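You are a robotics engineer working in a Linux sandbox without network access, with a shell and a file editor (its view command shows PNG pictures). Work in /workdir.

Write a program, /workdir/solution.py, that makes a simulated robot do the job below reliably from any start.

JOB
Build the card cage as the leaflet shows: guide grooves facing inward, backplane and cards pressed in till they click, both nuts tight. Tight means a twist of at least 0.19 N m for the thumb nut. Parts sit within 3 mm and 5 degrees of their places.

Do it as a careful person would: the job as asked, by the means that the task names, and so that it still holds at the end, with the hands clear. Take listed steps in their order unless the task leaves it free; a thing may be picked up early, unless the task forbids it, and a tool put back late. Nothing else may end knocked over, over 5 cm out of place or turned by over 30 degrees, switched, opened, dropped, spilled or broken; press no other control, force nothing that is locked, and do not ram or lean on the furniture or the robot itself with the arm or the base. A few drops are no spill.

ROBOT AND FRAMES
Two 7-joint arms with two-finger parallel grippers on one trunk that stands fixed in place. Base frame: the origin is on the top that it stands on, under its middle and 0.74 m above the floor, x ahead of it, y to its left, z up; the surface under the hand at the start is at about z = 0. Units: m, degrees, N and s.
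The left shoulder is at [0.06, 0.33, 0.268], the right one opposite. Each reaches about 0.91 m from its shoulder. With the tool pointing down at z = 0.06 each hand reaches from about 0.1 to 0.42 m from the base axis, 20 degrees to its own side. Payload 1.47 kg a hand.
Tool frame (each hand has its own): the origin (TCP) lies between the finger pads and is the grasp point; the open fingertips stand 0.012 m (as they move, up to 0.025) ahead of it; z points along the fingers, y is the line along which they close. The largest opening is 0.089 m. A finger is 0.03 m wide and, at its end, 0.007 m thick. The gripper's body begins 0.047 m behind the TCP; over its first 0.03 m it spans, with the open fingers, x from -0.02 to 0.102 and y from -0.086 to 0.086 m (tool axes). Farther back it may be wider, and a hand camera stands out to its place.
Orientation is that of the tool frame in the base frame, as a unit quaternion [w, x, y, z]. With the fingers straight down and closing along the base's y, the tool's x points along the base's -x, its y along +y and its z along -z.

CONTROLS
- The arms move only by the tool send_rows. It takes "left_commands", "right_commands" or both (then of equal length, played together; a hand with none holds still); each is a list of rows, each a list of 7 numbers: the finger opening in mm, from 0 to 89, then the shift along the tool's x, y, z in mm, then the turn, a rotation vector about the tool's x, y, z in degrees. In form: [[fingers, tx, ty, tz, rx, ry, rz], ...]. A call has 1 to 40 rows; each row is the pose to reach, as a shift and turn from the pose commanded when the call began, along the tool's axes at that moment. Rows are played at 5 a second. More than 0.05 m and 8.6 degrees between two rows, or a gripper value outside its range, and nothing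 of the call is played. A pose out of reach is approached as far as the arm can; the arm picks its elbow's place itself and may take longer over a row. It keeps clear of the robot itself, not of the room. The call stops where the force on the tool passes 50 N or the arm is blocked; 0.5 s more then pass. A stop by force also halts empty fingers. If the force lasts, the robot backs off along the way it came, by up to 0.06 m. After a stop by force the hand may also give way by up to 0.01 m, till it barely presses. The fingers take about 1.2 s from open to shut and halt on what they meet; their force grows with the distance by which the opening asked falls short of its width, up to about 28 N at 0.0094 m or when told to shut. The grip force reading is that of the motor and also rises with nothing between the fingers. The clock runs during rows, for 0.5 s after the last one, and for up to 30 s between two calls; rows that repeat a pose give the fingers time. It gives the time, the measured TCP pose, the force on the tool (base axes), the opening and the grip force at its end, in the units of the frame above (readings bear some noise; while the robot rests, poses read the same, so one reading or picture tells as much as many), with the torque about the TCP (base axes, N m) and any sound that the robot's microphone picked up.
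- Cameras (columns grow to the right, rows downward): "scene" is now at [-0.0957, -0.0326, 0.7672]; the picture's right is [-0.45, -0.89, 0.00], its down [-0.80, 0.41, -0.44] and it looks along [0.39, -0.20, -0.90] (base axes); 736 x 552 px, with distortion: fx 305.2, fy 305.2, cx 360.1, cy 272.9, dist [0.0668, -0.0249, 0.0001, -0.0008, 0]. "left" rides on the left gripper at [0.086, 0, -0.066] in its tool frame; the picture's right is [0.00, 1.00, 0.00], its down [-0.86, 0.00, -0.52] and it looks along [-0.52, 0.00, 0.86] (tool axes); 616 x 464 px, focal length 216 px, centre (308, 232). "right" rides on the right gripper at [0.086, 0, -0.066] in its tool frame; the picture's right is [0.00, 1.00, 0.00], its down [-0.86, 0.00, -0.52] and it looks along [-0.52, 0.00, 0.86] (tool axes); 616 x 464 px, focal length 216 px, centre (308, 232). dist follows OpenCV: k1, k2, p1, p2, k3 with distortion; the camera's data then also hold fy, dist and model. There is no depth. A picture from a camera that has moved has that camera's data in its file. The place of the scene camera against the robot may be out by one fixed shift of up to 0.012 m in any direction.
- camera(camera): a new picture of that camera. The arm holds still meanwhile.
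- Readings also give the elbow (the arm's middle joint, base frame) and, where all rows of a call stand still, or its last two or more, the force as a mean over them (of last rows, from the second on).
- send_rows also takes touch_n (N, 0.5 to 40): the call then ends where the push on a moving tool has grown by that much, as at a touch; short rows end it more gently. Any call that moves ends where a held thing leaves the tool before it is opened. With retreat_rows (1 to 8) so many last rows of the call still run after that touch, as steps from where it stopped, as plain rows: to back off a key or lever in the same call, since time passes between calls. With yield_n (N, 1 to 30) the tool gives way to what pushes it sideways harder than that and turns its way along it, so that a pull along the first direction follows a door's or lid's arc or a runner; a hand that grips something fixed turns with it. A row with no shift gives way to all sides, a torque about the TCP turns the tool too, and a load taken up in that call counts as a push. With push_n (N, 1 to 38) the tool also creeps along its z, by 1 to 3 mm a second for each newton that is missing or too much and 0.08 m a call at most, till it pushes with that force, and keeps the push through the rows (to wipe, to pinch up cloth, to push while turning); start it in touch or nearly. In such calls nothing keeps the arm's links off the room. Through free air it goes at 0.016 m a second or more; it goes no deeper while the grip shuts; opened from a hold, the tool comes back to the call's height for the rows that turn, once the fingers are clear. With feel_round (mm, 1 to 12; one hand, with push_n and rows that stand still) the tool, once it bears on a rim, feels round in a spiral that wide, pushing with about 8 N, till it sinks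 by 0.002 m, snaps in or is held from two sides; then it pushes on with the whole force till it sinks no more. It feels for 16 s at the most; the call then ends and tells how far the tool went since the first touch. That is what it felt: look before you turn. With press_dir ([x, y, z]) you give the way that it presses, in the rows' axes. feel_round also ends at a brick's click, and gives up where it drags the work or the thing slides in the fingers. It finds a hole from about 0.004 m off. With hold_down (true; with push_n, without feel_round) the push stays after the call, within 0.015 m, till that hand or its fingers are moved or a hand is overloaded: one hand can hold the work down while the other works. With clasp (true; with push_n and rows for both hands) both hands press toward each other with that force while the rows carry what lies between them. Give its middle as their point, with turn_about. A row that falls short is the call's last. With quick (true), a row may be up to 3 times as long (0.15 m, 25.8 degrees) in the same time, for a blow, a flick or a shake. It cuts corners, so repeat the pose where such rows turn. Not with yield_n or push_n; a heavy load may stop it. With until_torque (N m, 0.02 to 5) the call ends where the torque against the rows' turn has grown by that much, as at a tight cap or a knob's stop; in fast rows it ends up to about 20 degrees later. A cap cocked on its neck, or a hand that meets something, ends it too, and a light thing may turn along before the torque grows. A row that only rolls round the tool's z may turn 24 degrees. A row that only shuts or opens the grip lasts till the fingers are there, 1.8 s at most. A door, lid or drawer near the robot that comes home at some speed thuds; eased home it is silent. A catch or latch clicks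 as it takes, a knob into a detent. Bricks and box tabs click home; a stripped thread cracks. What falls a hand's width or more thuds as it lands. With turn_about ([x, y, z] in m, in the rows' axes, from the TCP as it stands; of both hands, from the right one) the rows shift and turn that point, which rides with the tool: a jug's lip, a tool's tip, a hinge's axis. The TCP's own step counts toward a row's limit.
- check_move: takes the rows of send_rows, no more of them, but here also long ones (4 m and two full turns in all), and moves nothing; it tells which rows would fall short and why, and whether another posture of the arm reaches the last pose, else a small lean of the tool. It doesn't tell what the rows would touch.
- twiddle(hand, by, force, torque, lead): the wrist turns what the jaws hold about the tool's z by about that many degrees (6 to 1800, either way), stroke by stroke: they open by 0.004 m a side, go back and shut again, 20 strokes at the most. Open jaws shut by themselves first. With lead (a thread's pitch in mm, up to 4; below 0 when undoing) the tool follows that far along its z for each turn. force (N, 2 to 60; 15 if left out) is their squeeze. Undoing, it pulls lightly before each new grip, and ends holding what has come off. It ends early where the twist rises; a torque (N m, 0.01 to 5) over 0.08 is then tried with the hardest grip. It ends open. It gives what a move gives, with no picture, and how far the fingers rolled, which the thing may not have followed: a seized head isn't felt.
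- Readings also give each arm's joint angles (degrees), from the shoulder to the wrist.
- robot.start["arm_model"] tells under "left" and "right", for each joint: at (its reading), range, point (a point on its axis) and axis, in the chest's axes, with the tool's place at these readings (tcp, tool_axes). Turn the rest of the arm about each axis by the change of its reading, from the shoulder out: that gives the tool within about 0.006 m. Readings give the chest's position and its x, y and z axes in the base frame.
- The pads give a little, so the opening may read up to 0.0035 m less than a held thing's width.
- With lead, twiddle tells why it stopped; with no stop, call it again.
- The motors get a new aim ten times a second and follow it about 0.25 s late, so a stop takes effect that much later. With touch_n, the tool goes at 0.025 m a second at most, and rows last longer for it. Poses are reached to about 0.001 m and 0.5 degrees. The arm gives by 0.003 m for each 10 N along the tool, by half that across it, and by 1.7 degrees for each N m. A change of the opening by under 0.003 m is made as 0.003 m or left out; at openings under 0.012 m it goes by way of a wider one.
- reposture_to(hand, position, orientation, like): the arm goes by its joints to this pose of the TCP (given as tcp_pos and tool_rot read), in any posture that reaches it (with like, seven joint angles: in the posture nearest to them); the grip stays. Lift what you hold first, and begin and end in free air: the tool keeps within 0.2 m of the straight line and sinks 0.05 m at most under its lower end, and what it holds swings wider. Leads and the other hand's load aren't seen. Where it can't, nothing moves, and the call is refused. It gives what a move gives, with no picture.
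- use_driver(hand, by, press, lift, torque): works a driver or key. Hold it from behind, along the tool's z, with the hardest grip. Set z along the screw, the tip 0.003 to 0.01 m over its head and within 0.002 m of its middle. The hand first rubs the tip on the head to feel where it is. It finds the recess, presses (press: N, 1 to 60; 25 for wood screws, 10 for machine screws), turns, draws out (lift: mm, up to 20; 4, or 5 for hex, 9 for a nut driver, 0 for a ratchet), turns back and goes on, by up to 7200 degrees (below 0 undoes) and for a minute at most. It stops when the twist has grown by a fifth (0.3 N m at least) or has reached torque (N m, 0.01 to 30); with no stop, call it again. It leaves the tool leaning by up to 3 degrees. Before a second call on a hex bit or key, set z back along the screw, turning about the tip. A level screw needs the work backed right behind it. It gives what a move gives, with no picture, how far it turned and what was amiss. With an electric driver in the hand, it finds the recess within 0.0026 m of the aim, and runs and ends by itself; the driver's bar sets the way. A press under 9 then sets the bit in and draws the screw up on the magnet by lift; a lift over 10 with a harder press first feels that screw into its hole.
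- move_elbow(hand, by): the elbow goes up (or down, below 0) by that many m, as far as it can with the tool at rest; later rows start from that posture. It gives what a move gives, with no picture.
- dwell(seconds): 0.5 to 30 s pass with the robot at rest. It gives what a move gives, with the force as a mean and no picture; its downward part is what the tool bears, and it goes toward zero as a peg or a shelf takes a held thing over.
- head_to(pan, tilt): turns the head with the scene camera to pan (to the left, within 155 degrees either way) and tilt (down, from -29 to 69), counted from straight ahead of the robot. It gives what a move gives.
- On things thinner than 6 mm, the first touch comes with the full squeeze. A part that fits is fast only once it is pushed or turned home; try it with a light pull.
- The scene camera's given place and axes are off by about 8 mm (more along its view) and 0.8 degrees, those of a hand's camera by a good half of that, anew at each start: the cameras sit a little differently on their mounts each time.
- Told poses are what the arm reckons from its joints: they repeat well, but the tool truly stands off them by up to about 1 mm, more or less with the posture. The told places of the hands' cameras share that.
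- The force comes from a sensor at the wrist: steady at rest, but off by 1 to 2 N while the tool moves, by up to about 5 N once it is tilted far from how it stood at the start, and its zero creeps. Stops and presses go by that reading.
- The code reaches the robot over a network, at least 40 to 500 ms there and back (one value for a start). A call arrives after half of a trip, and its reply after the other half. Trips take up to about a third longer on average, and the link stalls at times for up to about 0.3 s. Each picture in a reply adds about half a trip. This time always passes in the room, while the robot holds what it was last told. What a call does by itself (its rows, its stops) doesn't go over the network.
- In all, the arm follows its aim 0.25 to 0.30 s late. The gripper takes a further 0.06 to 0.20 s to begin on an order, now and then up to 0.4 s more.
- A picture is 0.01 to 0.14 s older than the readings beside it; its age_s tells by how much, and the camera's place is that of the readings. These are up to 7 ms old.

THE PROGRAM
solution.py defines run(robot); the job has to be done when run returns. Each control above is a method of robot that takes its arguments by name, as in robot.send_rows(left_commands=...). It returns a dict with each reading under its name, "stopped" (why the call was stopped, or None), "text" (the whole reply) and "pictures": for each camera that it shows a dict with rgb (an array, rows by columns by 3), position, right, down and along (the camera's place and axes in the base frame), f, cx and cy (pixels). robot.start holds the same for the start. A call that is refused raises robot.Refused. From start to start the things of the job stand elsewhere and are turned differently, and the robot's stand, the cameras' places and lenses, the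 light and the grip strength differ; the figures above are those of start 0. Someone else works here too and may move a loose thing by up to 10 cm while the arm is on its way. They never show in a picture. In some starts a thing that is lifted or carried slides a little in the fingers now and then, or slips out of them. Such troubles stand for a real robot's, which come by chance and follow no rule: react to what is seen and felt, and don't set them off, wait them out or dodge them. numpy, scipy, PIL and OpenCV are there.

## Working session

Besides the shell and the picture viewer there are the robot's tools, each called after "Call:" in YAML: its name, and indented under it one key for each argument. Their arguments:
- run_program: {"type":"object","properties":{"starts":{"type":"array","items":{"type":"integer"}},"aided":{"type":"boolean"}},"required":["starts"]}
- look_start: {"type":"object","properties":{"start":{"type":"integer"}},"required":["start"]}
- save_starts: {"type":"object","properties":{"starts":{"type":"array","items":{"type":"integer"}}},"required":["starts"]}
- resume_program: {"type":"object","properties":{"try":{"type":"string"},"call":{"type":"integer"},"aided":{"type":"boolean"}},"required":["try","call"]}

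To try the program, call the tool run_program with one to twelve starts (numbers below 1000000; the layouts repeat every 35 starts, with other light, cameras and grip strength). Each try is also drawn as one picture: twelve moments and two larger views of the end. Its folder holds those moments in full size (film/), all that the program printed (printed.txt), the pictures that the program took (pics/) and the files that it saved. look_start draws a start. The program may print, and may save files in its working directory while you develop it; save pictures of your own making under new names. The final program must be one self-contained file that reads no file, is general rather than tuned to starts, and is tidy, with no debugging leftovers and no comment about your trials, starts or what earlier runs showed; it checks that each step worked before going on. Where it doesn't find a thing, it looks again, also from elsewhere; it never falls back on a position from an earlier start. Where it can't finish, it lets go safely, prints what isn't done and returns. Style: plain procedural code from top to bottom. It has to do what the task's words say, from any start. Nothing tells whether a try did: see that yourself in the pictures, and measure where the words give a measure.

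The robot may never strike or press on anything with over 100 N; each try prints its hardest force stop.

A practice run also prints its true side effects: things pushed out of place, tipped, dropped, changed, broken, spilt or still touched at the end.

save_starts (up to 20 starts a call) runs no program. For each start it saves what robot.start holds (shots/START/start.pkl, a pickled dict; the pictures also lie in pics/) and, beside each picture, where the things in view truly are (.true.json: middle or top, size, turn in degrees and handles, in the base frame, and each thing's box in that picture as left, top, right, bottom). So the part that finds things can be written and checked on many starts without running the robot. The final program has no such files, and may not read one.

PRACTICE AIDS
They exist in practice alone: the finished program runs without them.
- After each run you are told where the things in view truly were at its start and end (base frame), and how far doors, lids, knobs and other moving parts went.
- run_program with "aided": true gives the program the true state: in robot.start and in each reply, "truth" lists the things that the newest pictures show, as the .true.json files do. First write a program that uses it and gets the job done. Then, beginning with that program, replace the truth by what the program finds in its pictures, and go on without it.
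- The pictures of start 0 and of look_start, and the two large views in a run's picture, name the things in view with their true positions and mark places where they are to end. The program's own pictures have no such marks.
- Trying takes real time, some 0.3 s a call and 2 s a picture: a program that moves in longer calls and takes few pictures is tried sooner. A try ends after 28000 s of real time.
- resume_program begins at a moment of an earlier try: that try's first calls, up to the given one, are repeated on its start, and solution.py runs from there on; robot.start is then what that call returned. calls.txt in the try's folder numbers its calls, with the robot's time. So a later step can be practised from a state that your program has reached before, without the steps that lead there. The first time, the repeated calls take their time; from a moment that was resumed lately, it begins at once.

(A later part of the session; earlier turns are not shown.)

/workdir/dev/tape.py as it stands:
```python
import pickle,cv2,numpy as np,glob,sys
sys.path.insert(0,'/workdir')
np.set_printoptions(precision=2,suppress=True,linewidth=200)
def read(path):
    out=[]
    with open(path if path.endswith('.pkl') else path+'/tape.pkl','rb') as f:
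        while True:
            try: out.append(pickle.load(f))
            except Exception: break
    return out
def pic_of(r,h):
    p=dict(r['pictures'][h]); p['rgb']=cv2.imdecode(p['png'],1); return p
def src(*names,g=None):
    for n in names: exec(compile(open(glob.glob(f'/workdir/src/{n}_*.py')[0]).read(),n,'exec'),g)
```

```bash
cd /workdir && sed -n 1,200p src/b_shape.py | grep -n -A22 "def bar_shape"; for d in runs/03[5789]_*; do n=$(basename $d); [ -f $d/log.txt ] && { echo "== $n"; awk '/==== bar at/{p=1} /==== first nut/{p=0} p' $d/log.txt | grep -E "refit bar|let in bar|PLAN" | cut -c1-150; }; done | head -230
```

```text
149:def bar_shape():
150-    body = box(0, 0, 0, 12, 16, 228)
151-    return shape(outline(body, -1) + disc(0, 104, 12, 3.7) + disc(0, -104, 12, 3.7), [body],
152-                 [spots('black', 13, (0,), range(-90, 91, 10)), spots('mat', 3, (-26, 26), range(-100, 101, 20)),
153-                  spots('black', 13, (-4, 0, 4), (-110, -96, 96, 110)), spots('mat', 13, (-8, 0, 8), (-128, 128))])
154-
155-
156-def nut_shape():
157-    """A knurled wheel with a boss under it."""
158-    top = disc(0, 0, 14, 12.5) + disc(0, 0, 14, 3.25, -1)
159-    underside = disc(0, 0, 4, 12.5, 0, -1) + disc(0, 0, 0, 7, 0, -1) + disc(0, 0, 0, 3.25, -1, -1)
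160-    return shape(top + underside + rod(0, 0, 4, 13, 12.5) + rod(0, 0, 0, 4, 7),
161-                 [box(0, 0, 4.2, 13.8, 17, 17), box(0, 0, 0.2, 4.2, 10, 10)],
162-                 [spots('yellow', 13, (-5, 5), (-5, 5)), surround(50, 50)], step=1.5)
163-
164-
165-def easel_shape():
166-    """The foot of the leaflet, from the middle of its front edge."""
167-    foot = box(0, 94, 0, 5, 420, 188)
168-    ends = [spots(colour, 3, [side * x], (6, 12)) for side in (1, -1) for colour, x in (('white', 200), ('mat', 226))]
169-    return shape(outline(foot), [foot],
170-                 [spots('white', 3, range(-190, 191, 20), (12,)), spots('mat', 3, range(-190, 191, 20), (-14,))] + ends)
171-
== 037_start100
PLAN bar right 3 [  -0.     -0.     28.45 -127.28  127.28    0.  ] (362.2, -32.8) (421.7, 8.6) 
   refit bar 0.97 [-0.7  -0.31 -0.35 -0.17 -0.05  0.07] TRUE-EST [-0.3 -0.3  0.3] yaw 179.8 tilt 0
   refit bar 0.99 [-0.24 -0.05 -0.13  0.   -0.   -0.03] TRUE-EST [-0.1 -0.3  0.4] yaw 179.9 tilt 0
   let in bar (0.0, 0.0) [ 0.19 -0.3  13.85  0.14 -0.1  -0.23]
== 037_start101
PLAN bar right 14 [  -0.     -0.     28.45 -127.28  127.28    0.  ] (669.6, -24.7) (299.6, -15.6) 
   refit bar 0.97 [-0.08  0.36 -0.98 -0.07 -0.08 -0.01] TRUE-EST [-0.3 -0.2  0.6] yaw -0.2 tilt 0
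   refit bar 0.97 [ 0.26  0.    0.78  0.04 -0.    0.01] TRUE-EST [-0.5 -0.3  0.4] yaw -0.2 tilt 0
   let in bar (0.0, 0.0) [-0.03 -0.05 13.38 -0.09  0.01  0.36]
== 037_start102
PLAN bar left 5 [  -0.     -0.     28.45 -127.28  127.28    0.  ] (514.2, -76.0) (281.7, -29.0) 
   refit bar 0.99 [-0.21  0.32  0.06  0.03  0.13  0.05] TRUE-EST [ 0.3 -0.3  0.1] yaw 0.5 tilt 0
   refit bar 0.96 [ 0.13 -0.24 -0.11  0.   -0.   -0.07] TRUE-EST [ 0.2 -0.   0.2] yaw 0.6 tilt 0
   let in bar (0.0, 0.0) [-0.21  0.42 12.94  0.11 -0.11 -0.19]
== 037_start103
PLAN bar left 32 [  0.     4.68  32.61 110.4  110.4  -29.58] (542.7, -77.4) (301.9, -28.4) 
   refit bar 0.96 [-0.21 -0.14 -0.46 -0.06  0.12 -0.16] TRUE-EST [-0.2 -0.5  0.5] yaw -179.6 tilt 0
   refit bar 0.96 [ 0.17 -2.76 -1.04 -0.    0.   -0.03] TRUE-EST [-0.4  2.3  1.5] yaw -179.5 tilt 0
   let in bar (0.0, 0.0) [ 0.69 -0.07 23.5  -0.27 -0.24 -0.07]
   let in bar (0.0, 0.0) [-0.9  -0.07 24.11  0.05  0.21  0.04]
   let in bar (0.0, 1.0) [ 0.34  0.41 23.55  0.21  0.17  0.09]
   let in bar (0.0, -1.0) [-0.01 -0.43 22.77  0.   -0.22  0.01]
   let in bar (1.0, 0.0) [ 0.09 -0.06 23.51 -0.01  0.06 -0.04]
   let in bar (-1.0, 0.0) [-0.36 -0.23 23.36 -0.01  0.06  0.01]
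   let in bar (1.3, 1.3) [-0.01 -0.11 23.51 -0.01  0.06  0.03]
   let in bar (-1.3, -1.3) [ 0.12 -0.32 23.01  0.05 -0.07 -0.05]
   let in bar (1.3, -1.3) [-0.03  0.72 23.   -0.05 -0.12 -0.04]
   let in bar (-1.3, 1.3) [-0.4  -0.49 22.98  0.05 -0.07 -0.05]
   let in bar (0.0, 0.0) [-0.05  0.29 22.87  0.05 -0.07 -0.03]
   let in bar (0.0, 0.0) [-0.12  0.08 22.76  0.05 -0.07 -0.06]
   let in bar (0.0, 1.0) [-0.25 -0.14 22.86 -0.16  0.1   0.02]
   let in bar (0.0, -1.0) [ 0.6  -0.93 21.94 -0.16  0.1   0.07]
   let in bar (1.0, 0.0) [-0.34  0.97 23.76  0.15  0.1  -0.01]
   let in bar (-1.0, 0.0) [-0.19 -1.5  21.88 -0.06 -0.41 -0.12]
   let in bar (1.3, 1.3) [ 0.64  1.2  22.78  0.05  0.18 -0.1 ]
   let in bar (-1.3, -1.3) [-0.47 -0.11 22.2   0.05  0.18 -0.09]
   let in bar (1.3, -1.3) [ 0.04  0.67 22.57  0.1  -0.1   0.24]
   let in bar (-1.3, 1.3) [ 0.49 -0.72 22.68  0.1  -0.1   0.22]
PLAN bar left 33 [  0.    41.38  30.68 122.05 122.05 -10.68] (541.0, -77.6) (301.8, -28.4) 
   refit bar 0.91 [-0.02  1.89  1.07  0.   -0.    0.04] TRUE-EST [-0.3  0.4  0.5] yaw -179.6 tilt 0
   refit bar 0.88 [-0.09 -0.88 -0.13  0.    0.    0.  ] TRUE-EST [-0.2  1.4  1.2] yaw -179.6 tilt 0
   let in bar (0.0, 0.0) [ 0.02  0.21 13.81  0.02  0.03 -0.03]
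== 037_start104
PLAN bar right 7 [  -0.     -0.     28.45 -127.28  127.28    0.  ] (237.4, -65.0) (255.0, 53.5) 
   refit bar 0.98 [-0.35  2.08  0.56 -0.08  0.05  0.1 ] TRUE-EST [0.5 0.3 0.5] yaw 179.5 tilt 0
   refit bar 0.96 [ 0.11  0.65 -0.44  0.    0.   -0.03] TRUE-EST [ 0.4 -0.4  1. ] yaw 179.5 tilt 0
   let in bar (0.0, 0.0) [-0.11  0.9  13.2   0.2   0.   -0.18]
== 037_start120
PLAN bar left 54 [  -0.    -83.38   30.68 -122.05  122.05   10.68] (412.2, -91.2) (258.1, -49.0) 
   refit bar 0.79 [-1.61  6.31  1.94 -0.06  0.1   0.26] TRUE-EST [ 0.2  2.5 -0.3] yaw 0.2 tilt 0
   refit bar 0.94 [-0.2   0.66 -0.43 -0.05  0.    0.12] TRUE-EST [ 0.4 -1.2  0.4] yaw 0.1 tilt 0
   let in bar (0.0, 0.0) [-0.28 -0.18 13.45  0.    0.02  0.06]
== 037_start122
PLAN bar right 57 [  0.   -80.62  30.68 122.05 122.05 -10.68] (499.5, 95.4) (602.3, 68.0) 
   refit bar 0.99 [-0.22  5.61  1.65 -0.01 -0.12 -0.  ] TRUE-EST [ 0.4 -0.   0.2] yaw 0.3 tilt 0
   refit bar 0.98 [ 0.03 -0.79 -0.78 -0.    0.    0.02] TRUE-EST [0.4 0.8 1. ] yaw 0.3 tilt 0
   let in bar (0.0, 0.0) [-0.17 -0.54 13.65 -0.1   0.17  0.08]
== 037_start95
PLAN bar right 15 [  0.     1.38  30.68 122.05 122.05 -10.68] (289.9, 70.8) (485.9, 52.5) 
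   refit bar 0.96 [ 0.16 -0.89 -0.17 -0.2   0.07 -0.  ] TRUE-EST [0.9 0.1 0.6] yaw 0.1 tilt 0
   refit bar 0.9 [-0.1  -0.19 -0.29  0.   -0.   -0.02] TRUE-EST [1.  0.3 0.9] yaw 0.1 tilt 0
   let in bar (0.0, 0.0) [-0.07  0.12 13.32 -0.19  0.13  0.22]
== 037_start96
PLAN bar right 2 [  -0.     -0.     28.45 -127.28  127.28    0.  ] (293.5, -33.9) (252.6, 32.1) 
   refit bar 0.98 [ 0.96  1.07  0.73 -0.12 -0.05  0.18] TRUE-EST [ 0.4 -0.3  0.7] yaw -0.5 tilt 0
   refit bar 0.98 [-0.01  0.24 -0.3   0.    0.   -0.03] TRUE-EST [ 0.4 -0.5  1. ] yaw -0.5 tilt 0
   let in bar (0.0, 0.0) [-0.37  0.08 12.93  0.11 -0.   -0.19]
== 037_start97
PLAN bar left 43 [  -0.     -4.68   32.61 -110.4   110.4    29.58] (158.8, -37.5) (321.3, -13.6) 
   refit bar 0.94 [-0.09  0.92 -0.01  0.12 -0.18 -0.03] TRUE-EST [ 0.2 -1.1  0.6] yaw -0.4 tilt 0
   refit bar 0.96 [-0.05  2.39 -0.94 -0.    0.   -0.  ] TRUE-EST [ 0.2 -3.5  1.5] yaw -0.4 tilt 0
   let in bar (0.0, 0.0) [ 0.37 -0.12 23.52  0.11  0.12  0.22]
   let in bar (0.0, 0.0) [-0.25  0.08 23.49 -0.07 -0.08 -0.13]
   let in bar (0.0, 1.0) [ 0.03  0.43 22.92 -0.07 -0.08 -0.14]
   let in bar (0.0, -1.0) [-0.09 -0.09 23.41 -0.07 -0.08 -0.12]
   let in bar (1.0, 0.0) [ 0.56 -0.46 23.35  0.11  0.05 -0.04]
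   let in bar (-1.0, 0.0) [-0.35  0.11 23.15  0.11  0.05 -0.02]
   let in bar (1.3, 1.3) [-0.44  0.82 13.1   0.02  0.23  0.2 ]
== 037_start98
PLAN bar left 5 [  0.     0.    28.45 127.28 127.28  -0.  ] (561.7, -68.9) (275.4, -30.9) 
   refit bar 0.96 [ 1.46 -1.48  0.22 -0.07  0.1  -0.05] TRUE-EST [ 0.3 -0.4  0.7] yaw -179.5 tilt 0
   refit bar 0.96 [ 0.04 -0.41 -0.18 -0.   -0.    0.03] TRUE-EST [ 0.3 -0.   0.9] yaw -179.6 tilt 0
   let in bar (0.0, 0.0) [-0.13 -0.17 13.14  0.03  0.13 -0.04]
== 037_start99
PLAN bar right 95 [  0.    82.    28.45 127.28 127.28  -0.  ] (305.9, 82.5) (628.8, 64.0) 
   refit bar 0.96 [ 0.13 -0.12  0.57 -0.07  0.15 -0.03] TRUE-EST [0.5 0.5 0.2] yaw 179.8 tilt 0
   refit bar 0.96 [ 0.31 -0.3  -0.56  0.   -0.    0.02] TRUE-EST [0.2 0.8 0.8] yaw 179.8 tilt 0
   let in bar (0.0, 0.0) [-0.61  0.26 13.35  0.13  0.03 -0.14]
== 038_start105
PLAN bar right 5 [  -0.     -0.     28.45 -127.28  127.28    0.  ] (257.9, -83.3) (247.1, 31.4) 
   refit bar 0.97 [-0.36 -0.82 -0.08 -0.24 -0.    0.1 ] TRUE-EST [ 0.1 -0.   0.6] yaw 179.8 tilt 0
   refit bar 0.93 [-0.09  0.18 -0.39 -0.   -0.    0.02] TRUE-EST [ 0.2 -0.2  0.9] yaw 179.8 tilt 0
   let in bar (0.0, 0.0) [ 0.21  0.07 13.6   0.06  0.13 -0.18]
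== 038_start106
PLAN bar left 10 [  0.     0.    28.45 127.28 127.28  -0.  ] (619.5, -68.3) (257.0, -11.9) 
   refit bar 0.96 [ 1.47 -0.92 -0.29 -0.03  0.04  0.15] TRUE-EST [-1.   0.8  0.2] yaw -0.0 tilt 0
   refit bar 0.94 [-0.28  0.08  0.09 -0.    0.   -0.05] TRUE-EST [-0.7  0.7  0.1] yaw 0.0 tilt 0
   let in bar (0.0, 0.0) [ 0.07 -0.51 13.89 -0.12  0.22  0.1 ]
== 038_start107
PLAN bar right 37 [  0.    40.    28.45 127.28 127.28  -0.  ] (345.8, -78.0) (137.2, -14.8) 
   refit bar 0.96 [-3.56  0.76  0.73 -0.   -0.16  0.05] TRUE-EST [0.1 0.9 0.1] yaw 0.4 tilt 0
   refit bar 0.97 [-0.26 -0.05 -0.83  0.    0.   -0.09] TRUE-EST [0.4 1.  1. ] yaw 0.5 tilt 0
   let in bar (0.0, 0.0) [ 0.17  0.42 13.81  0.12  0.    0.03]
== 038_start108
PLAN bar right 18 [  -0.     -1.38   30.68 -122.05  122.05   10.68] (210.9, 70.7) (325.3, 44.9) 
   refit bar 0.94 [-0.2   1.63  2.61 -0.01  0.26  0.01] TRUE-EST [-0.  -0.5  0.3] yaw 179.7 tilt 0
   refit bar 0.6 [ 0.07  0.53 -0.37  0.   -0.    0.12] TRUE-EST [-0.1 -1.   0.7] yaw 179.6 tilt 0
   let in bar (0.0, 0.0) [-0.16  0.44 13.28  0.09  0.09 -0.2 ]
== 038_start109
PLAN bar left 23 [  0.   -40.    28.45 127.28 127.28  -0.  ] (482.6, -83.6) (332.4, -31.0) 
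   refit bar 0.95 [ 0.35 -0.14 -0.56 -0.1   0.16 -0.31] TRUE-EST [-0.1 -0.7  0.6] yaw 0.6 tilt 0
   refit bar 0.94 [ 0.22 -0.66 -0.39  0.    0.    0.05] TRUE-EST [-0.3 -0.   1. ] yaw 0.6 tilt 0
   let in bar (0.0, 0.0) [ 0.21 -0.19 13.8   0.06  0.09  0.18]
== 038_start110
PLAN bar left 18 [  0.     0.    28.45 127.28 127.28  -0.  ] (225.4, -79.0) (188.7, 1.0) 
   refit bar 0.92 [ 1.18 -9.47  0.51  0.03  0.11 -0.03] TRUE-EST [ 0.2 -0.4  0.6] yaw -179.7 tilt 0
   refit bar 0.9 [-0.24 -0.57  0.29 -0.05 -0.   -0.08] TRUE-EST [0.4 0.2 1.6] yaw -179.6 tilt 0
   let in bar (0.0, 0.0) [ 0.81  0.3  23.48 -0.17  0.01  0.08]
   let in bar (0.0, 0.0) [-0.8   0.1  13.51  0.06  0.09  0.07]
== 038_start111
PLAN bar right 2 [  0.     0.    28.45 127.28 127.28  -0.  ] (502.0, -35.9) (341.0, 10.9) 
   refit bar 0.99 [-1.02  0.26  0.79  0.05 -0.14 -0.1 ] TRUE-EST [0.7 0.1 0.5] yaw -0.3 tilt 0
   refit bar 0.96 [ 0.42  0.14  0.15 -0.05 -0.    0.05] TRUE-EST [ 0.3 -0.   0.7] yaw -0.4 tilt 0
   let in bar (0.0, 0.0) [-0.13  0.04 13.28  0.14  0.07 -0.16]
== 038_start112
PLAN bar right 12 [  -0.     -0.     28.45 -127.28  127.28    0.  ] (426.5, 85.8) (593.6, 63.4) 
   refit bar 0.94 [-0.54  0.42  1.6   0.01  0.07  0.07] TRUE-EST [-0.3 -0.9  0.3] yaw 179.9 tilt 0
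   refit bar 0.71 [ 0.03 -0.24  0.27  0.03  0.    0.12] TRUE-EST [-0.4 -0.7  0.3] yaw 179.7 tilt 0
   let in bar (0.0, 0.0) [-0.23  0.41 13.72 -0.29  0.13  0.11]
== 038_start113
PLAN bar right 2 [  0.     0.    28.45 127.28 127.28  -0.  ] (414.7, -42.7) (323.9, 16.0) 
   refit bar 0.98 [ 0.33 -1.41 -0.67  0.04  0.09 -0.13] TRUE-EST [-0.3 -0.   0.6] yaw -0.3 tilt 0
   refit bar 0.95 [-0.64 -0.43  0.15 -0.   -0.    0.12] TRUE-EST [0.4 0.4 0.4] yaw -0.5 tilt 0
   let in bar (0.0, 0.0) [ 0.54  0.02 13.42 -0.07 -0.25 -0.21]
== 038_start114
PLAN bar left 38 [  -0.    -41.38   30.68 -122.05  122.05   10.68] (369.4, -82.2) (392.6, -29.2) 
   refit bar 0.96 [ 1.78  0.27  0.05  0.14 -0.2  -0.19] TRUE-EST [-0.6  0.7  0.3] yaw -0.4 tilt 0
   refit bar 0.0 [ 7.89  0.28  0.47  0.    0.   -0.29] TRUE-EST [-49.4  56.9  -0.1] yaw 0.9 tilt 0
PLAN bar right 53 [  -0.    -82.     28.45 -127.28  127.28    0.  ] (351.1, 88.9) (580.4, 53.8) 
   let in bar (0.0, 0.0) [-0.21 -0.5  13.28 -0.05  0.07  0.03]
== 038_start132
PLAN bar left 43 [  -0.     -4.68   32.61 -110.4   110.4    29.58] (159.8, -37.4) (322.0, -13.6) 
   refit bar 0.96 [-0.72  0.09 -0.16  0.   -0.19  0.01] TRUE-EST [-0.3 -0.3  0.4] yaw -0.2 tilt 0
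   refit bar 0.96 [-0.03  1.98 -0.49 -0.    0.    0.02] TRUE-EST [-0.3 -2.2  0.9] yaw -0.2 tilt 0
   let in bar (0.0, 0.0) [-0.49  0.21 13.44 -0.13 -0.04 -0.15]
== 038_start138
PLAN bar left 32 [  0.     4.68  32.61 110.4  110.4  -29.58] (542.7, -77.4) (301.8, -28.4) 
   refit bar 0.96 [ 0.03  0.28 -0.11 -0.15  0.14 -0.15] TRUE-EST [-0.7 -0.1  0.5] yaw -179.7 tilt 0
   refit bar 0.96 [-0.07 -2.82 -0.51  0.02  0.   -0.02] TRUE-EST [-0.6  3.   1.5] yaw -179.7 tilt 0
   let in bar (0.0, 0.0) [ 0.29 -0.3  13.24 -0.15  0.08  0.04]
== 039_start115
PLAN bar right 63 [  -0.    -44.68   32.61 -110.4   110.4    29.58] (162.0, -4.2) (522.6, 64.9) 
   refit bar 0.96 [-0.42  0.3  -0.54 -0.12 -0.14  0.13] TRUE-EST [-0.1 -0.3  0.3] yaw 0.1 tilt 0
   refit bar 0.96 [ 0.05  0.76 -0.7   0.   -0.   -0.05] TRUE-EST [-0.1 -1.1  1. ] yaw 0.1 tilt 0
   let in bar (0.0, 0.0) [-0.09 -0.1  12.67  0.03 -0.04 -0.08]
== 039_start116
PLAN bar right 64 [  0.     4.68  32.61 110.4  110.4  -29.58] (136.1, -9.3) (298.7, 61.3) 
   refit bar 0.98 [-0.43  0.39  0.37 -0.1   0.06 -0.1 ] TRUE-EST [1.  0.1 0.3] yaw -0.3 tilt 0
   refit bar 0.79 [-0.6  -1.56  0.64 -0.17 -0.   -0.28] TRUE-EST [1.6 4.7 1.5] yaw -0.1 tilt 0
   let in bar (0.0, 0.0) [-0.05 -0.44 23.04 -0.04  0.22 -0.05]
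   let in bar (0.0, 0.0) [-0.48  0.09 22.97 -0.23 -0.31  0.05]
   let in bar (0.0, 1.0) [ 0.42 -0.06 24.26  0.16 -0.14  0.04]
   let in bar (0.0, -1.0) [ 0.27  0.77 22.93  0.06  0.13  0.07]
   let in bar (1.0, 0.0) [-0.35 -0.67 24.   -0.07  0.15  0.05]
   let in bar (-1.0, 0.0) [-0.04  0.65 24.05  0.05 -0.04 -0.08]
   let in bar (1.3, 1.3) [-0.06 -0.25 23.84 -0.1  -0.1  -0.01]
   let in bar (-1.3, -1.3) [-0.18 -0.78 23.37  0.02 -0.12  0.05]
   let in bar (1.3, -1.3) [ 0.2   1.42 23.97  0.04 -0.01  0.04]
   let in bar (-1.3, 1.3) [ 0.06 -0.58 23.48  0.16 -0.03 -0.03]
   let in bar (0.0, 2.6) [-0.13  0.43 23.45 -0.17  0.24 -0.05]
   let in bar (0.0, -2.6) [ 0.3  -0.23 13.39  0.17 -0.11  0.16]
== 039_start117
PLAN bar right 5 [  -0.     -0.     28.45 -127.28  127.28    0.  ] (554.2, -27.5) (318.4, 47.6) 
   refit bar 0.98 [-1.74  0.88  1.1  -0.19 -0.1  -0.16] TRUE-EST [-0.3  0.8  0.6] yaw 179.9 tilt 0
   refit bar 0.95 [ 0.08  0.43 -0.37 -0.    0.   -0.06] TRUE-EST [-0.4  0.4  0.9] yaw 180.0 tilt 0
   let in bar (0.0, 0.0) [-0.5   0.29 12.79  0.12  0.16  0.23]
== 039_start118
== 039_start119
PLAN bar left 9 [  -0.     -0.     28.45 -127.28  127.28    0.  ] (229.7, -59.5) (250.6, 12.4) 
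   refit bar 0.95 [-0.5   0.1  -0.24 -0.05 -0.08 -0.02] TRUE-EST [-0.  -0.6  0.6] yaw 0.3 tilt 0
   refit bar 0.96 [0.05 0.01 0.2  0.05 0.   0.01] TRUE-EST [-0.1 -0.6  0.7] yaw 0.3 tilt 0
PLAN bar left 9 [  0.     0.    28.45 127.28 127.28  -0.  ] (230.8, -59.4) (250.7, 12.4) 
   let in bar (0.0, 0.0) [ 0.26 -0.2  13.24 -0.04 -0.12 -0.14]
== 039_start121
PLAN bar right 3 [  -0.     -0.     28.45 -127.28  127.28    0.  ] (310.7, -59.3) (252.9, 40.8) 
   refit bar 0.98 [-0.05  1.17 -0.26 -0.1  -0.03  0.02] TRUE-EST [-0.2  0.1  0.6] yaw 0.1 tilt 0
   refit bar 0.96 [ 0.04  0.65 -0.5   0.   -0.   -0.01] TRUE-EST [-0.3 -0.6  1.1] yaw 0.1 tilt 0
   let in bar (0.0, 0.0) [-0.22  0.21 13.54  0.04  0.11 -0.1 ]
```

```bash
cd /workdir && ls dev && cat dev/tap.py && cat dev/vt.py && cat build.py && ls runs/039_start116 | head -40
```

```text
D9.pkl
W010.pkl
cal010.pkl
close.pkl
drop.py
drops.pkl
ed.py
ex1.py
ex2.py
ex3.py
ex4.py
ex5.py
ex6.py
exp_drop.py
exp_drop2.py
exp_drop3.py
exp_drop4.py
exp_drop5.py
fit_cage.py
fit_rest.py
kin0.py
kin1.py
lg.sh
lib0.py
lib1.py
mk_held.py
mont.py
o.png
pfit.py
probe.py
probe2.py
probe3.py
probe4.py
show.py
sum.py
survey0.py
sweep.py
t_bundle.py
t_cal.py
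t_cal2.py
t_cal3.py
t_find.py
t_fing.py
t_heap.py
t_lying.py
t_moved.py
t_moves.py
t_nutslid.py
t_off.py
t_off2.py
t_pics.py
t_plan.py
t_probe.py
t_resid.py
t_rest.py
t_slides.py
t_turn.py
t_turn2.py
t_turn3.py
t_turn4.py
t_when.py
t_why.py
tap.py
tape.py
vis0.py
vt.py


# ================================================================ development tap (not part of the final program)
import pickle as _pickle, re as _re, traceback as _tb, time as _time
np.set_printoptions(precision=2, suppress=True, linewidth=200)
_LOG = open('log.txt', 'w'); _D = {'truth': None}
def _log(*a):
    _LOG.write(' '.join(str(tuple(round(float(v), 1) for v in x)) if isinstance(x, tuple) and all(np.isscalar(v) and not isinstance(v, str) for v in x) else str(x) for x in a) + '\n'); _LOG.flush()
def _strip(r):
    d = {k: v for k, v in r.items() if k != 'pictures'}
    d['pictures'] = {c: {**{k: v for k, v in p.items() if k != 'rgb'}, 'png': cv2.imencode('.png', p['rgb'])[1]} for c, p in (r.get('pictures') or {}).items() if c != 'scene'}
    return d
def _error(name):
    tr = _D['truth']
    if not tr: return ''
    tr = tr['things'] if isinstance(tr, dict) else tr
    k = 'cage' if name == 'cage' else None if name in ('rack', 'holder', 'spot') else kind(name)
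    if k is None: return ''
    label, z = {'cage': ('cage chassis', 64), 'guide': ('card guide', 44), 'backplane': ('backplane', 7.5), 'card': (name, 48.5), 'bar': ('hold-down bar', 6), 'nut': ('thumb nut', 7)}[k]
    T = where(name); c = carry(T, (0, 0, z)); ts = [t for t in tr if t['name'] == label]
    if not ts: return '(unseen)'
    t = min(ts, key=lambda t: np.linalg.norm(np.array(t['centre']) * 1000 - c))
    return f"TRUE-EST {((np.array(t['centre']) * 1000 - c) @ T[:3, :3]).round(1)} yaw {wrap(t['yaw'] + 90 * (k == 'bar') - yaw_of(T)):.1f} tilt {t.get('tilt')}"
def _snap(label):
    _log(f'==== {label} at call {state["robot"].n}')
    _pickle.dump(({k: v for k, v in state.items() if k not in ('robot', 'reply')}, {n: {k: v for k, v in t.items() if k != 'shape'} for n, t in things.items()}), open(f'snap_{state["robot"].n}.pkl', 'wb'))
def _skip(to_do):
    while _RESUME and (things[to_do[0][1]]['seated'] or to_do[0][0] is set_aside and things[GUIDES[0]]['seated']): to_do.pop(0)
class _Tap:
    def __init__(self, robot):
        self._r = robot; self.start = robot.start; self.Refused = robot.Refused; self.n = _RESUME[1] if _RESUME else 0
        self.f = open('tape.pkl', 'wb'); _pickle.dump(('start', {}, _strip(robot.start)), self.f)
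    def __getattr__(self, name):
        def f(**a):
            try:
                r = getattr(self._r, name)(**a)
            except self.Refused as e:
                _pickle.dump((name, a, str(e)), self.f); self.f.flush(); _log(f'  [{self.n}] {name} REFUSED', e); raise
            self.n += 1
            if r.get('truth') is not None and name == 'camera': _D['truth'] = r['truth']
            d = _strip(r)
            if name == 'camera': d['world'] = {n: (t['base'], t['pose'].copy()) for n, t in things.items()}, dict(state.get('mount', {}))
            _pickle.dump((name, a, d), self.f); self.f.flush()
            h = a.get('hand') or a.get('camera') or ('left' if 'left_commands' in a else 'right')
            if h + '_tcp_pos' in r and name != 'check_move':
                x = ' | '.join(l for l in r['text'].split('\n') if not _re.match(r'(time_s|left_|right_|chest|head pan|left joints|right joints|stops so)', l))
                o = {k: v for k, v in a.items() if k in ('touch_n', 'by', 'torque', 'until_torque', 'push_n')}
                _log(f"  [{self.n}] {r['time_s']:.0f}s {name[:4]} {h[0]} {o or ''} p={np.array(r[h + '_tcp_pos']) * 1000} F={r[h + '_wrist_force']} M={r[h + '_moment']} g={r[h + '_finger_gap'] * 1000:.1f} {('STOP ' + r['stopped'][:90]) if r['stopped'] else ''} {x[:170] if not r['stopped'] else x.replace(r['stopped'], '')[:170]}")
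            else:
                _log(f'  [{self.n}] {name} {h}', r['text'][:200] if name == 'check_move' else '')
            return r
        return f
_run = run
def _resumed(robot):
    st, th = _pickle.load(open(f'/workdir/runs/{_RESUME[0]}/snap_{_RESUME[1]}.pkl', 'rb'))
    list_things(); state.update(st, robot=robot)
    for n, t in th.items(): things.setdefault(n, {}).update(t)
    reply = robot.start if 'left_tcp_pos' in robot.start else robot.dwell(seconds=0.5)
    note_reply(reply); state.setdefault('unreached', []); state.setdefault('chance', np.random.default_rng(0)); state.setdefault('home', where('cage')[:3, 3])
    if things['backplane']['seated']: recolour_cage()
    return True
def run(robot):
    t = _time.process_time()
    if _RESUME: globals()['begin'] = _resumed
    try:
        _run(_Tap(robot))
    except Exception:
        _log(_tb.format_exc()); print(_tb.format_exc()[-300:])
    _log('cpu', _time.process_time() - t)
# offline vision test helpers
from tape import *
import time,os
src(*sorted({os.path.basename(f)[0] for f in glob.glob('/workdir/src/[a-z]_*.py')}),g=globals())
def _error(n): return ''
def _snap(n): pass
def _skip(n): pass
LOG=[]
def _log(*a): LOG.append(' '.join(map(str,a)))
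from tools_common import things as truth_of
def views_of(d):
    V=[];gap={'left':89,'right':89}
    for n,a,r in read(d):
        if isinstance(r,str): continue
        if n=='camera': V.append(make_view(a['camera'],pic_of(r,a['camera']),gap[a['camera']]))
        elif 'left_finger_gap' in r: gap={h:r[h+'_finger_gap']*1000 for h in HANDS}
    return V
def reset():
    things.clear(); state.update(unreached=[],mount={h:MOUNT.copy() for h in HANDS},tool={h:np.eye(4) for h in HANDS})
def add(name,sh,T,base=None): things[name]={'shape':sh,'pose':T,'base':base}
def truth(s):
    tt=truth_of(s); out={}
    P=lambda t:pose(t['centre'][0]*1000,t['centre'][1]*1000,0,rz=t['yaw'])
    g=[t for t in tt if t['name']=='card guide']; out['nuts']=[P(t) for t in tt if t['name']=='thumb nut']
    for t in tt:
        k={'cage chassis':'cage','backplane':'board','hold-down bar':'bar'}.get(t['name'])
        if k: out[k]=P(t)@pose(rz=90*(k=='bar'))
        if t['name']=='blue card': out['rack']=P(t)@pose(-66)
    yaw=g[0]['yaw']; L=np.array([inv(pose(rz=yaw))@P(t) for t in g])[:,:2,3]; out['holder']=pose(rz=yaw)@pose(*(L.max(0)+L.min(0))/2)
    return out
def draw(view,names,s=1,im=None):
    im=cv2.resize(view['rgb'][:,:,::-1],None,fx=s,fy=s,interpolation=cv2.INTER_CUBIC) if im is None else im; allp=[]
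    for n in names:
        sm=visible_edges(n,view)
        if not len(sm[0]): continue
        w,o,_,_=trace(view,where(n),sm,2); ok=((w>0)&(abs(o)<0.9)).any(1); px=project(view,carry(inv(eye(view))@where(n),sm[0])); allp.append(px)
        for u,k in zip(px,ok): cv2.circle(im,tuple(((u+0.5)*s*16-8).astype(int)),10,(0,255,0) if k else (0,0,255),-1,cv2.LINE_AA,4)
    view['px']=np.concatenate(allp) if allp else np.zeros((1,2))
    return im
def crop(view,im,s,m=10):
    lo=np.maximum(view['px'].min(0)-m,0)*s; hi=(view['px'].max(0)+m)*s
    return im[int(lo[1]):int(hi[1]),int(lo[0]):int(hi[0])][::-1,::-1].copy()
def stack(rows):
    rs=[]
    for r in rows:
        H=max(i.shape[0] for i in r); rs.append(np.hstack([cv2.copyMakeBorder(i,0,H-i.shape[0]+3,0,3,0) for i in r]))
    W=max(i.shape[1] for i in rs); return np.vstack([cv2.copyMakeBorder(i,0,0,0,W-i.shape[1],0) for i in rs])
def old_view(f,gap=89):
    d=pickle.load(open(f,'rb')); h={'l':'left','r':'right'}[f.split('v_')[-1][0]]
    d.setdefault('cx',308); d.setdefault('cy',232); return make_view(h,d,gap)
def mount9():
    D=pickle.load(open('/workdir/dev/D9.pkl','rb')); state['mount'].update(left=D['l'].copy(),right=D['r'].copy())
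def shots_of(d,pick=None):
    """(call number, view, world, mounts, truth) for each picture of a run"""
    V=[];gap={'left':89,'right':89};k=0;state['offsets']={h:[] for h in HANDS}
    for n,a,r in read(d):
        if isinstance(r,str): continue
        if n=='camera':
            h=a['camera']; p=r['pictures'][h]; c=np.eye(4); c[:3,:3]=np.array([p[x] for x in ('right','down','along')]).T; c[:3,3]=np.array(p['position'])*1000
            state['offsets'][h].append((c[:3,2],np.array(last[h+'_tcp_pos'])*1000-(c@inv(MOUNT))[:3,3]))
            if not pick or pick(k,r):
                V.append(dict(n=k,view=make_view(h,pic_of(r,h),gap[h]),world=r['world'][0],mount=r['world'][1],truth=r.get('truth'),run=d))
        elif 'left_finger_gap' in r: gap={h:r[h+'_finger_gap']*1000 for h in HANDS}; last=r
        k+=1
    for s in V: align(s['view'])
    return V
def restore(s):
    if not things: list_things()
    for n,(b,T) in s['world'].items():
        if n in things: things[n].update(base=b,pose=T.copy())
    state.update(mount={h:(T.copy() if np.linalg.norm(T[:3,3])>50 else MOUNT@T) for h,T in s['mount'].items()},tool={h:pose(z=9000) for h in HANDS},parked=set()); state['tool'][s['view']['hand']]=s['view']['tool']; state['reply']={s['view']['hand']+'_finger_gap':s['view']['gap']/1000}
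"""build.py final | dev [run_folder call] | drop kinds [run_folder call]"""
import sys,glob,re,py_compile
text=''.join(open(f).read() for f in sorted(glob.glob('/workdir/src/[a-z]_*.py')))
a=sys.argv[1:]; mode=a.pop(0)
if mode=='final':
    text=''.join(l for l in text.splitlines(True) if not re.match(r'\s*_(log|snap|skip)\(',l))
else:
    kinds=a.pop(0) if mode=='drop' else None
    text+=f"\n_RESUME = {(a[0], int(a[1])) if a else None}\n"+open('/workdir/dev/tap.py').read()
    if kinds: text+=f"\n_KINDS = {kinds}\n"+open('/workdir/dev/drop.py').read()
open('/workdir/solution.py','w').write(text); py_compile.compile('/workdir/solution.py',doraise=True)
calls.txt
film
film.png
log.txt
pics
printed.txt
snap_108.pkl
snap_125.pkl
snap_143.pkl
snap_160.pkl
snap_178.pkl
snap_195.pkl
snap_221.pkl
snap_242.pkl
snap_263.pkl
snap_285.pkl
snap_34.pkl
snap_358.pkl
snap_386.pkl
snap_56.pkl
snap_74.pkl
snap_91.pkl
solution.py
tape.pkl
```

```bash
cd /workdir && cat src/c_arm.py src/h_move.py && cat dev/drop.py
```

```text
# ---------------------------------------------------------------- the arms

SHOULDER = {'left': np.array([60.0, 330.0, 268.0]), 'right': np.array([60.0, -330.0, 268.0])}
MIRROR = {'left': np.array([-1, 1, -1, 1, -1, 1, -1]), 'right': np.ones(7)}
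UPPER_ARM, FOREARM, WRIST = np.array([52.5, 0, 293]), np.array([-77.5, 0, 342.5]), np.array([-76, 0, 246.8])
JOINT_RANGE = np.array([[-150, -108, -100, 34, -85, -60, -166], [150, 115, 100, 179.8, 85, 150, 166]])


def turns(axis, angles):
    """Rotation matrices about the y (1) or z (2) axis; the angles are in radians."""
    R = np.zeros(np.shape(angles) + (3, 3))
    u, v = (axis + 1) % 3, (axis + 2) % 3
    R[..., axis, axis] = 1
    R[..., u, u] = R[..., v, v] = np.cos(angles)
    R[..., v, u] = np.sin(angles)
    R[..., u, v] = -np.sin(angles)
    return R


def tool_at(hand, joints):
    q = np.radians(joints * MIRROR[hand])
    upper = turns(2, q[0]) @ turns(1, q[1]) @ turns(2, q[2])
    fore = upper @ turns(1, q[3])
    wrist = fore @ turns(2, q[4]) @ turns(1, q[5])
    T = np.eye(4)
    T[:3, :3] = wrist @ turns(2, q[6] + np.pi)
    T[:3, 3] = SHOULDER[hand] + upper @ UPPER_ARM + fore @ FOREARM + wrist @ WRIST
    return T


def postures(hand, T, rolls):
    """The joint angles that give the pose for each angle of the last joint, and how awkward each is."""
    wrist = T[:3, :3] @ turns(2, -np.radians(rolls) - np.pi)
    span = T[:3, 3] - wrist @ WRIST - SHOULDER[hand]
    a, b = np.linalg.norm(UPPER_ARM), np.linalg.norm(FOREARM)
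    with np.errstate(invalid='ignore', divide='ignore'):
        q4 = np.arccos(((span ** 2).sum(1) - a * a - b * b) / (2 * a * b))
        q4 += np.arcsin(UPPER_ARM[0] / a) - np.arcsin(FOREARM[0] / b)
        bent = turns(1, -q4) @ UPPER_ARM + FOREARM
        seen = np.einsum('nij,ni->nj', wrist, span)
        q5 = np.arcsin(-seen[:, 1] / bent[:, 0])
    q6 = np.arctan2(bent[:, 0] * np.cos(q5), bent[:, 2]) - np.arctan2(seen[:, 0], seen[:, 2])
    upper = wrist @ turns(1, -q6) @ turns(2, -q5) @ turns(1, -q4)
    side = np.where(upper[:, 2, 0] > 0, -1, 1)
    q1 = np.arctan2(side * upper[:, 1, 2], side * upper[:, 0, 2])
    q2 = side * np.arccos(np.clip(upper[:, 2, 2], -1, 1))
    q3 = np.arctan2(side * upper[:, 2, 1], -side * upper[:, 2, 0])
    q = np.c_[wrap(np.degrees(np.c_[q1, q2, q3, q4, q5, q6])), rolls]
    fine = ((q >= JOINT_RANGE[0]) & (q <= JOINT_RANGE[1])).all(1)
    return q * MIRROR[hand], np.where(fine, abs(q[:, 2]) + 0.5 * abs(q[:, 4]), np.inf)


def posture(hand, T):
    """The elbow-up posture that holds the tool at the pose, or None."""
    rolls = np.arange(JOINT_RANGE[0, 6], JOINT_RANGE[1, 6] + 1, 2.0)
    q, awkward = postures(hand, T, rolls)
    if np.isfinite(awkward.min()):
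        q, awkward = postures(hand, T, rolls[awkward.argmin()] + np.linspace(-2, 2, 81))
    return q[awkward.argmin()] if awkward.min() < 100 else None


def bearing(hand, T):
    """Distance and direction of a pose from the arm's own column."""
    x, y = T[:2, 3] - SHOULDER[hand][:2]
    return np.hypot(x, y), np.degrees(np.arctan2(y, x))


def upright(hand, distance, direction, height, roll=0.0):
    """Tool down at that distance and direction from the column; with no roll the camera looks at the column."""
    x, y = SHOULDER[hand][:2] + distance * np.array([np.cos(np.radians(direction)), np.sin(np.radians(direction))])
    return downward(x, y, height, direction + 180 + roll)


def fingertip(gap):
    """How far the fingertips stand ahead of the tool's origin."""
    return np.sqrt(55.0 ** 2 - (gap / 2 - 8.95) ** 2) - 30.04


# ---------------------------------------------------------------- moving the arms
# Whatever goes amiss raises a RuntimeError, upon which the step is tried anew.

SIDE = {'left': 1, 'right': -1}
HIGH = 330.0


def reading(hand):
    T = np.eye(4)
    T[:3, :3] = Rotation.from_quat(np.roll(state['reply'][hand + '_tool_rot'], -1)).as_matrix()
    T[:3, 3] = np.array(state['reply'][hand + '_tcp_pos']) * 1000
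    return T


def sensed(hand, what):
    return np.array(state['reply'][f'{hand}_{what}'], float)


def gap_of(hand):
    return 1000 * float(sensed(hand, 'finger_gap'))


def aim_of(hand):
    return state['aim'][hand]


def note_reply(reply):
    state['reply'] = reply
    state['clicks'] += 'snap' in reply['text']
    for hand in HANDS:
        state['tool'][hand] = reading(hand)


def use(control, **arguments):
    """Uses a control that moves the robot; returns why it was stopped, or ''."""
    try:
        note_reply(getattr(state['robot'], control)(**arguments))
    except state['robot'].Refused as refusal:
        raise RuntimeError(f'{control} was refused: {refusal}')
    return state['reply']['stopped'] or ''


def align(view):
    """Works out the tool's pose from the camera's told one, which is steadier than the arm's readings.

    The two differ by a shift that is fixed in the room and by one along the camera's own axis.
    """
    axes, offsets = zip(*state['offsets'][view['hand']])
    slope = np.concatenate([np.c_[np.eye(3), axis] for axis in axes])
    *shift, along = np.linalg.lstsq(slope, np.ravel(offsets), rcond=0.02)[0]
    view['tool'] = moved(view['told'], shift) @ pose(z=along) @ inv(MOUNT)
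    return view


def look(hand):
    """A picture from the hand's camera."""
    view = make_view(hand, state['robot'].camera(camera=hand)['pictures'][hand], gap_of(hand))
    state['offsets'][hand].append((view['told'][:3, 2], reading(hand)[:3, 3] - (view['told'] @ inv(MOUNT))[:3, 3]))
    state['tool'][hand] = align(view)['tool']
    return view


def move(hand, *way, gap=None, rests=0, turn=8.0, **forces):
    """Takes the tool along straight lines through these poses; tells whether a touch (touch_n) stopped it."""
    state['gap'][hand] = state['gap'][hand] if gap is None else gap
    start = state['aim'][hand]
    path = [start]
    for T in way:
        corner, change = path[-1], twist(inv(path[-1]) @ T)
        count = int(max(np.linalg.norm(change[:3]) / 45, np.linalg.norm(change[3:]) / turn)) + 1
        path += [corner @ pose(*change * (k + 1) / count) for k in range(count)]
    rows = [[float(state['gap'][hand]), *twist(inv(start) @ T).tolist()] for T in path[len(way) > 0:] + path[-1:] * rests]
    stop = use('send_rows', **{hand + '_commands': rows}, **forces)
    short = 'out of reach' in state['reply']['text']
    state['aim'][hand] = reading(hand) if stop or short else path[-1]
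    state['unreached'] += [(hand, path[-1])] * short
    if short or (stop and not ('touch_n' in forces and 'the force on the tool' in stop)):
        raise RuntimeError(stop or f'the {hand} arm does not reach')
    return bool(stop)


def swing(hand, T):
    """Takes the tool to the pose by the arm's joints, with the elbow raised first if it finds no way."""
    joints = posture(hand, T)
    if joints is None:
        raise RuntimeError(f'the {hand} arm does not reach')
    order = dict(hand=hand, position=(T[:3, 3] / 1000).tolist(), like=joints.tolist(),
                 orientation=np.roll(Rotation.from_matrix(T[:3, :3]).as_quat(), 1).tolist())
    try:
        stop = use('reposture_to', **order)
    except RuntimeError:
        move(hand, moved(aim_of(hand), (0, 0, 20)))
        stop = use('move_elbow', hand=hand, by=0.2) or use('reposture_to', **order)
    state['aim'][hand] = reading(hand) if stop else T
    if stop:
        raise RuntimeError(stop)


def loaded_hand(hand):
    name = load_of(hand)
    return hand_blocks(gap_of(hand), name, name and inv(things[name]['pose']))


def rise(hand, gap=None):
    """Lifts the hand straight up, gently at first, to where it can travel."""
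    start = aim_of(hand)
    height = raised(start, loaded_hand(hand))[2, 3] - start[2, 3]
    if height > 1 or gap is not None:
        move(hand, *[moved(start, (0, 0, z)) for z in (4, 12, 26) if z < height], moved(start, (0, 0, height)), gap=gap)


def clashes(hand, way, limit):
    """At how many places the hand would come too near something on this way; counts no further than the limit."""
    parts, room, joints, count = loaded_hand(hand), obstacles(load_of(hand)), sensed(hand, 'joint angles'), 0
    for T in way:
        start, joints = joints, posture(hand, T)
        if joints is None:
            return np.inf
        for share in np.linspace(0, 1, 3 + int(abs(joints - start).max() / 3))[1:-1]:
            U = tool_at(hand, start + share * (joints - start))
            count += overlap((U @ parts[0], parts[1]), room, 5) or meets_robot(hand, U, parts)
            if count >= limit:
                return count
    return count


def find_way(hand, T, direct):
    """The poses by which the hand gets to T with the fewest clashes: directly, if it may, or by a way round."""
    start = aim_of(hand)
    ends = [bearing(hand, U)[1] for U in (start, T)]
    low, high = (230, min(ends) - 25, 260, -160), (480, max(ends) + 25, 420, 160)
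    ways = [[T]] + [[moved(U, (0, 0, z)) for U in (start, T)] + [T] for z in (40, 90)] if direct else []
    ways += [[upright(hand, *state['chance'].uniform(low, high)) for _ in range(1 + k // 60)] + [T] for k in range(160)]
    fewest, best = np.inf, [T]
    for way in ways:
        count = clashes(hand, way, fewest)
        if count < fewest:
            fewest, best = count, way
        if count == 0:
            break
    _log('   way round', len(best), fewest) if len(best) > 1 or fewest else 0
    return best


def travel(hand, T):
    """Brings the hand through free air to the pose, by another way where the arm refuses one."""
    if np.linalg.norm(twist(inv(aim_of(hand)) @ T)) < 15:
        move(hand, T, rests=1)
        return
    for refusals in range(4):
        try:
            for U in find_way(hand, T, refusals == 0):
                swing(hand, U)
            return
        except RuntimeError as trouble:
            if 'refused' not in str(trouble):
                raise
    state['unreached'].append((hand, T))
    raise RuntimeError(f'the {hand} arm finds no way to reach there')


def park(hand):
    """Draws the arm in and puts it away on its own side."""
    travel(hand, upright(hand, 210, bearing(hand, aim_of(hand))[1], HIGH))
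    swing(hand, upright(hand, 210, 105 * SIDE[hand], HIGH))
    swing(hand, upright(hand, 380, 105 * SIDE[hand], HIGH))
    state['parked'].add(hand)


def go(hand, T):
    """Brings the hand to the pose, with the other arm out of its way."""
    for other in HANDS:
        if other != hand and other not in state['parked']:
            park(other)
    if hand in state['parked']:
        swing(hand, upright(hand, 210, 105 * SIDE[hand], HIGH))
        swing(hand, upright(hand, 210, bearing(hand, T)[1], HIGH))
        state['parked'].remove(hand)
    travel(hand, T)

# ---- practice only: lets parts go on their way to the cage, to exercise the recovery
_place, _search, _attempt = place, search, attempt
class _Stop(BaseException): pass
def place(hand, name):
    if 'rng' not in _D:
        _D['rng'] = np.random.default_rng(int(abs(where('cage')[:2, 3]).sum() * 1000))
        _D['todo'] = list(_KINDS[_D['rng'].integers(len(_KINDS))])
        _log('DROPS', _D['todo'])
    if name in _D['todo']:
        _D['todo'].remove(name)
        T = raised(tool_for(hand, where('cage') @ state['way']['seat']), loaded_hand(hand))
        j0, j1 = sensed(hand, 'joint angles'), posture(hand, T)
        s = _D['rng'].uniform(0.5, 1.0)
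        length = np.linalg.norm((T - aim_of(hand))[:3, 3])
        at = lambda k: tool_at(hand, j0 + np.clip(s + k * 25 / length, 0, 1) * (j1 - j0))
        swing(hand, at(-3)); start = aim_of(hand); path = [start]
        for k in range(-2, 2):
            c = twist(inv(path[-1]) @ at(k)); c[3:] *= min(1, 8 / (np.linalg.norm(c[3:]) + 1e-6)); c[:3] *= min(1, 40 / (np.linalg.norm(c[:3]) + 1e-6)); path.append(path[-1] @ pose(*c))
        rows = [[0.0 if k < 2 else 50.0, *twist(inv(start) @ U).tolist()] for k, U in enumerate(path[1:])]
        use('send_rows', **{hand + '_commands': rows}); state['aim'][hand] = reading(hand); state['gap'][hand] = 50
        move(hand, rests=4); move(hand, gap=0)
        _log('DROPPED', name, round(s, 2), twist(inv(where('cage')) @ where(name)))
        raise RuntimeError('practice drop')
    _place(hand, name)
def search(name, near):
    try:
        _search(name, near)
    except RuntimeError as e:
        if 'not found' in str(e): print(e); raise _Stop()
        raise
def attempt(step, name):
    ok = _attempt(step, name)
    if 'todo' in _D and not _D['todo']: print('last drop', ok); raise _Stop()
    return ok
_run2 = run
def run(robot):
    try: _run2(robot)
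    except _Stop: pass
```

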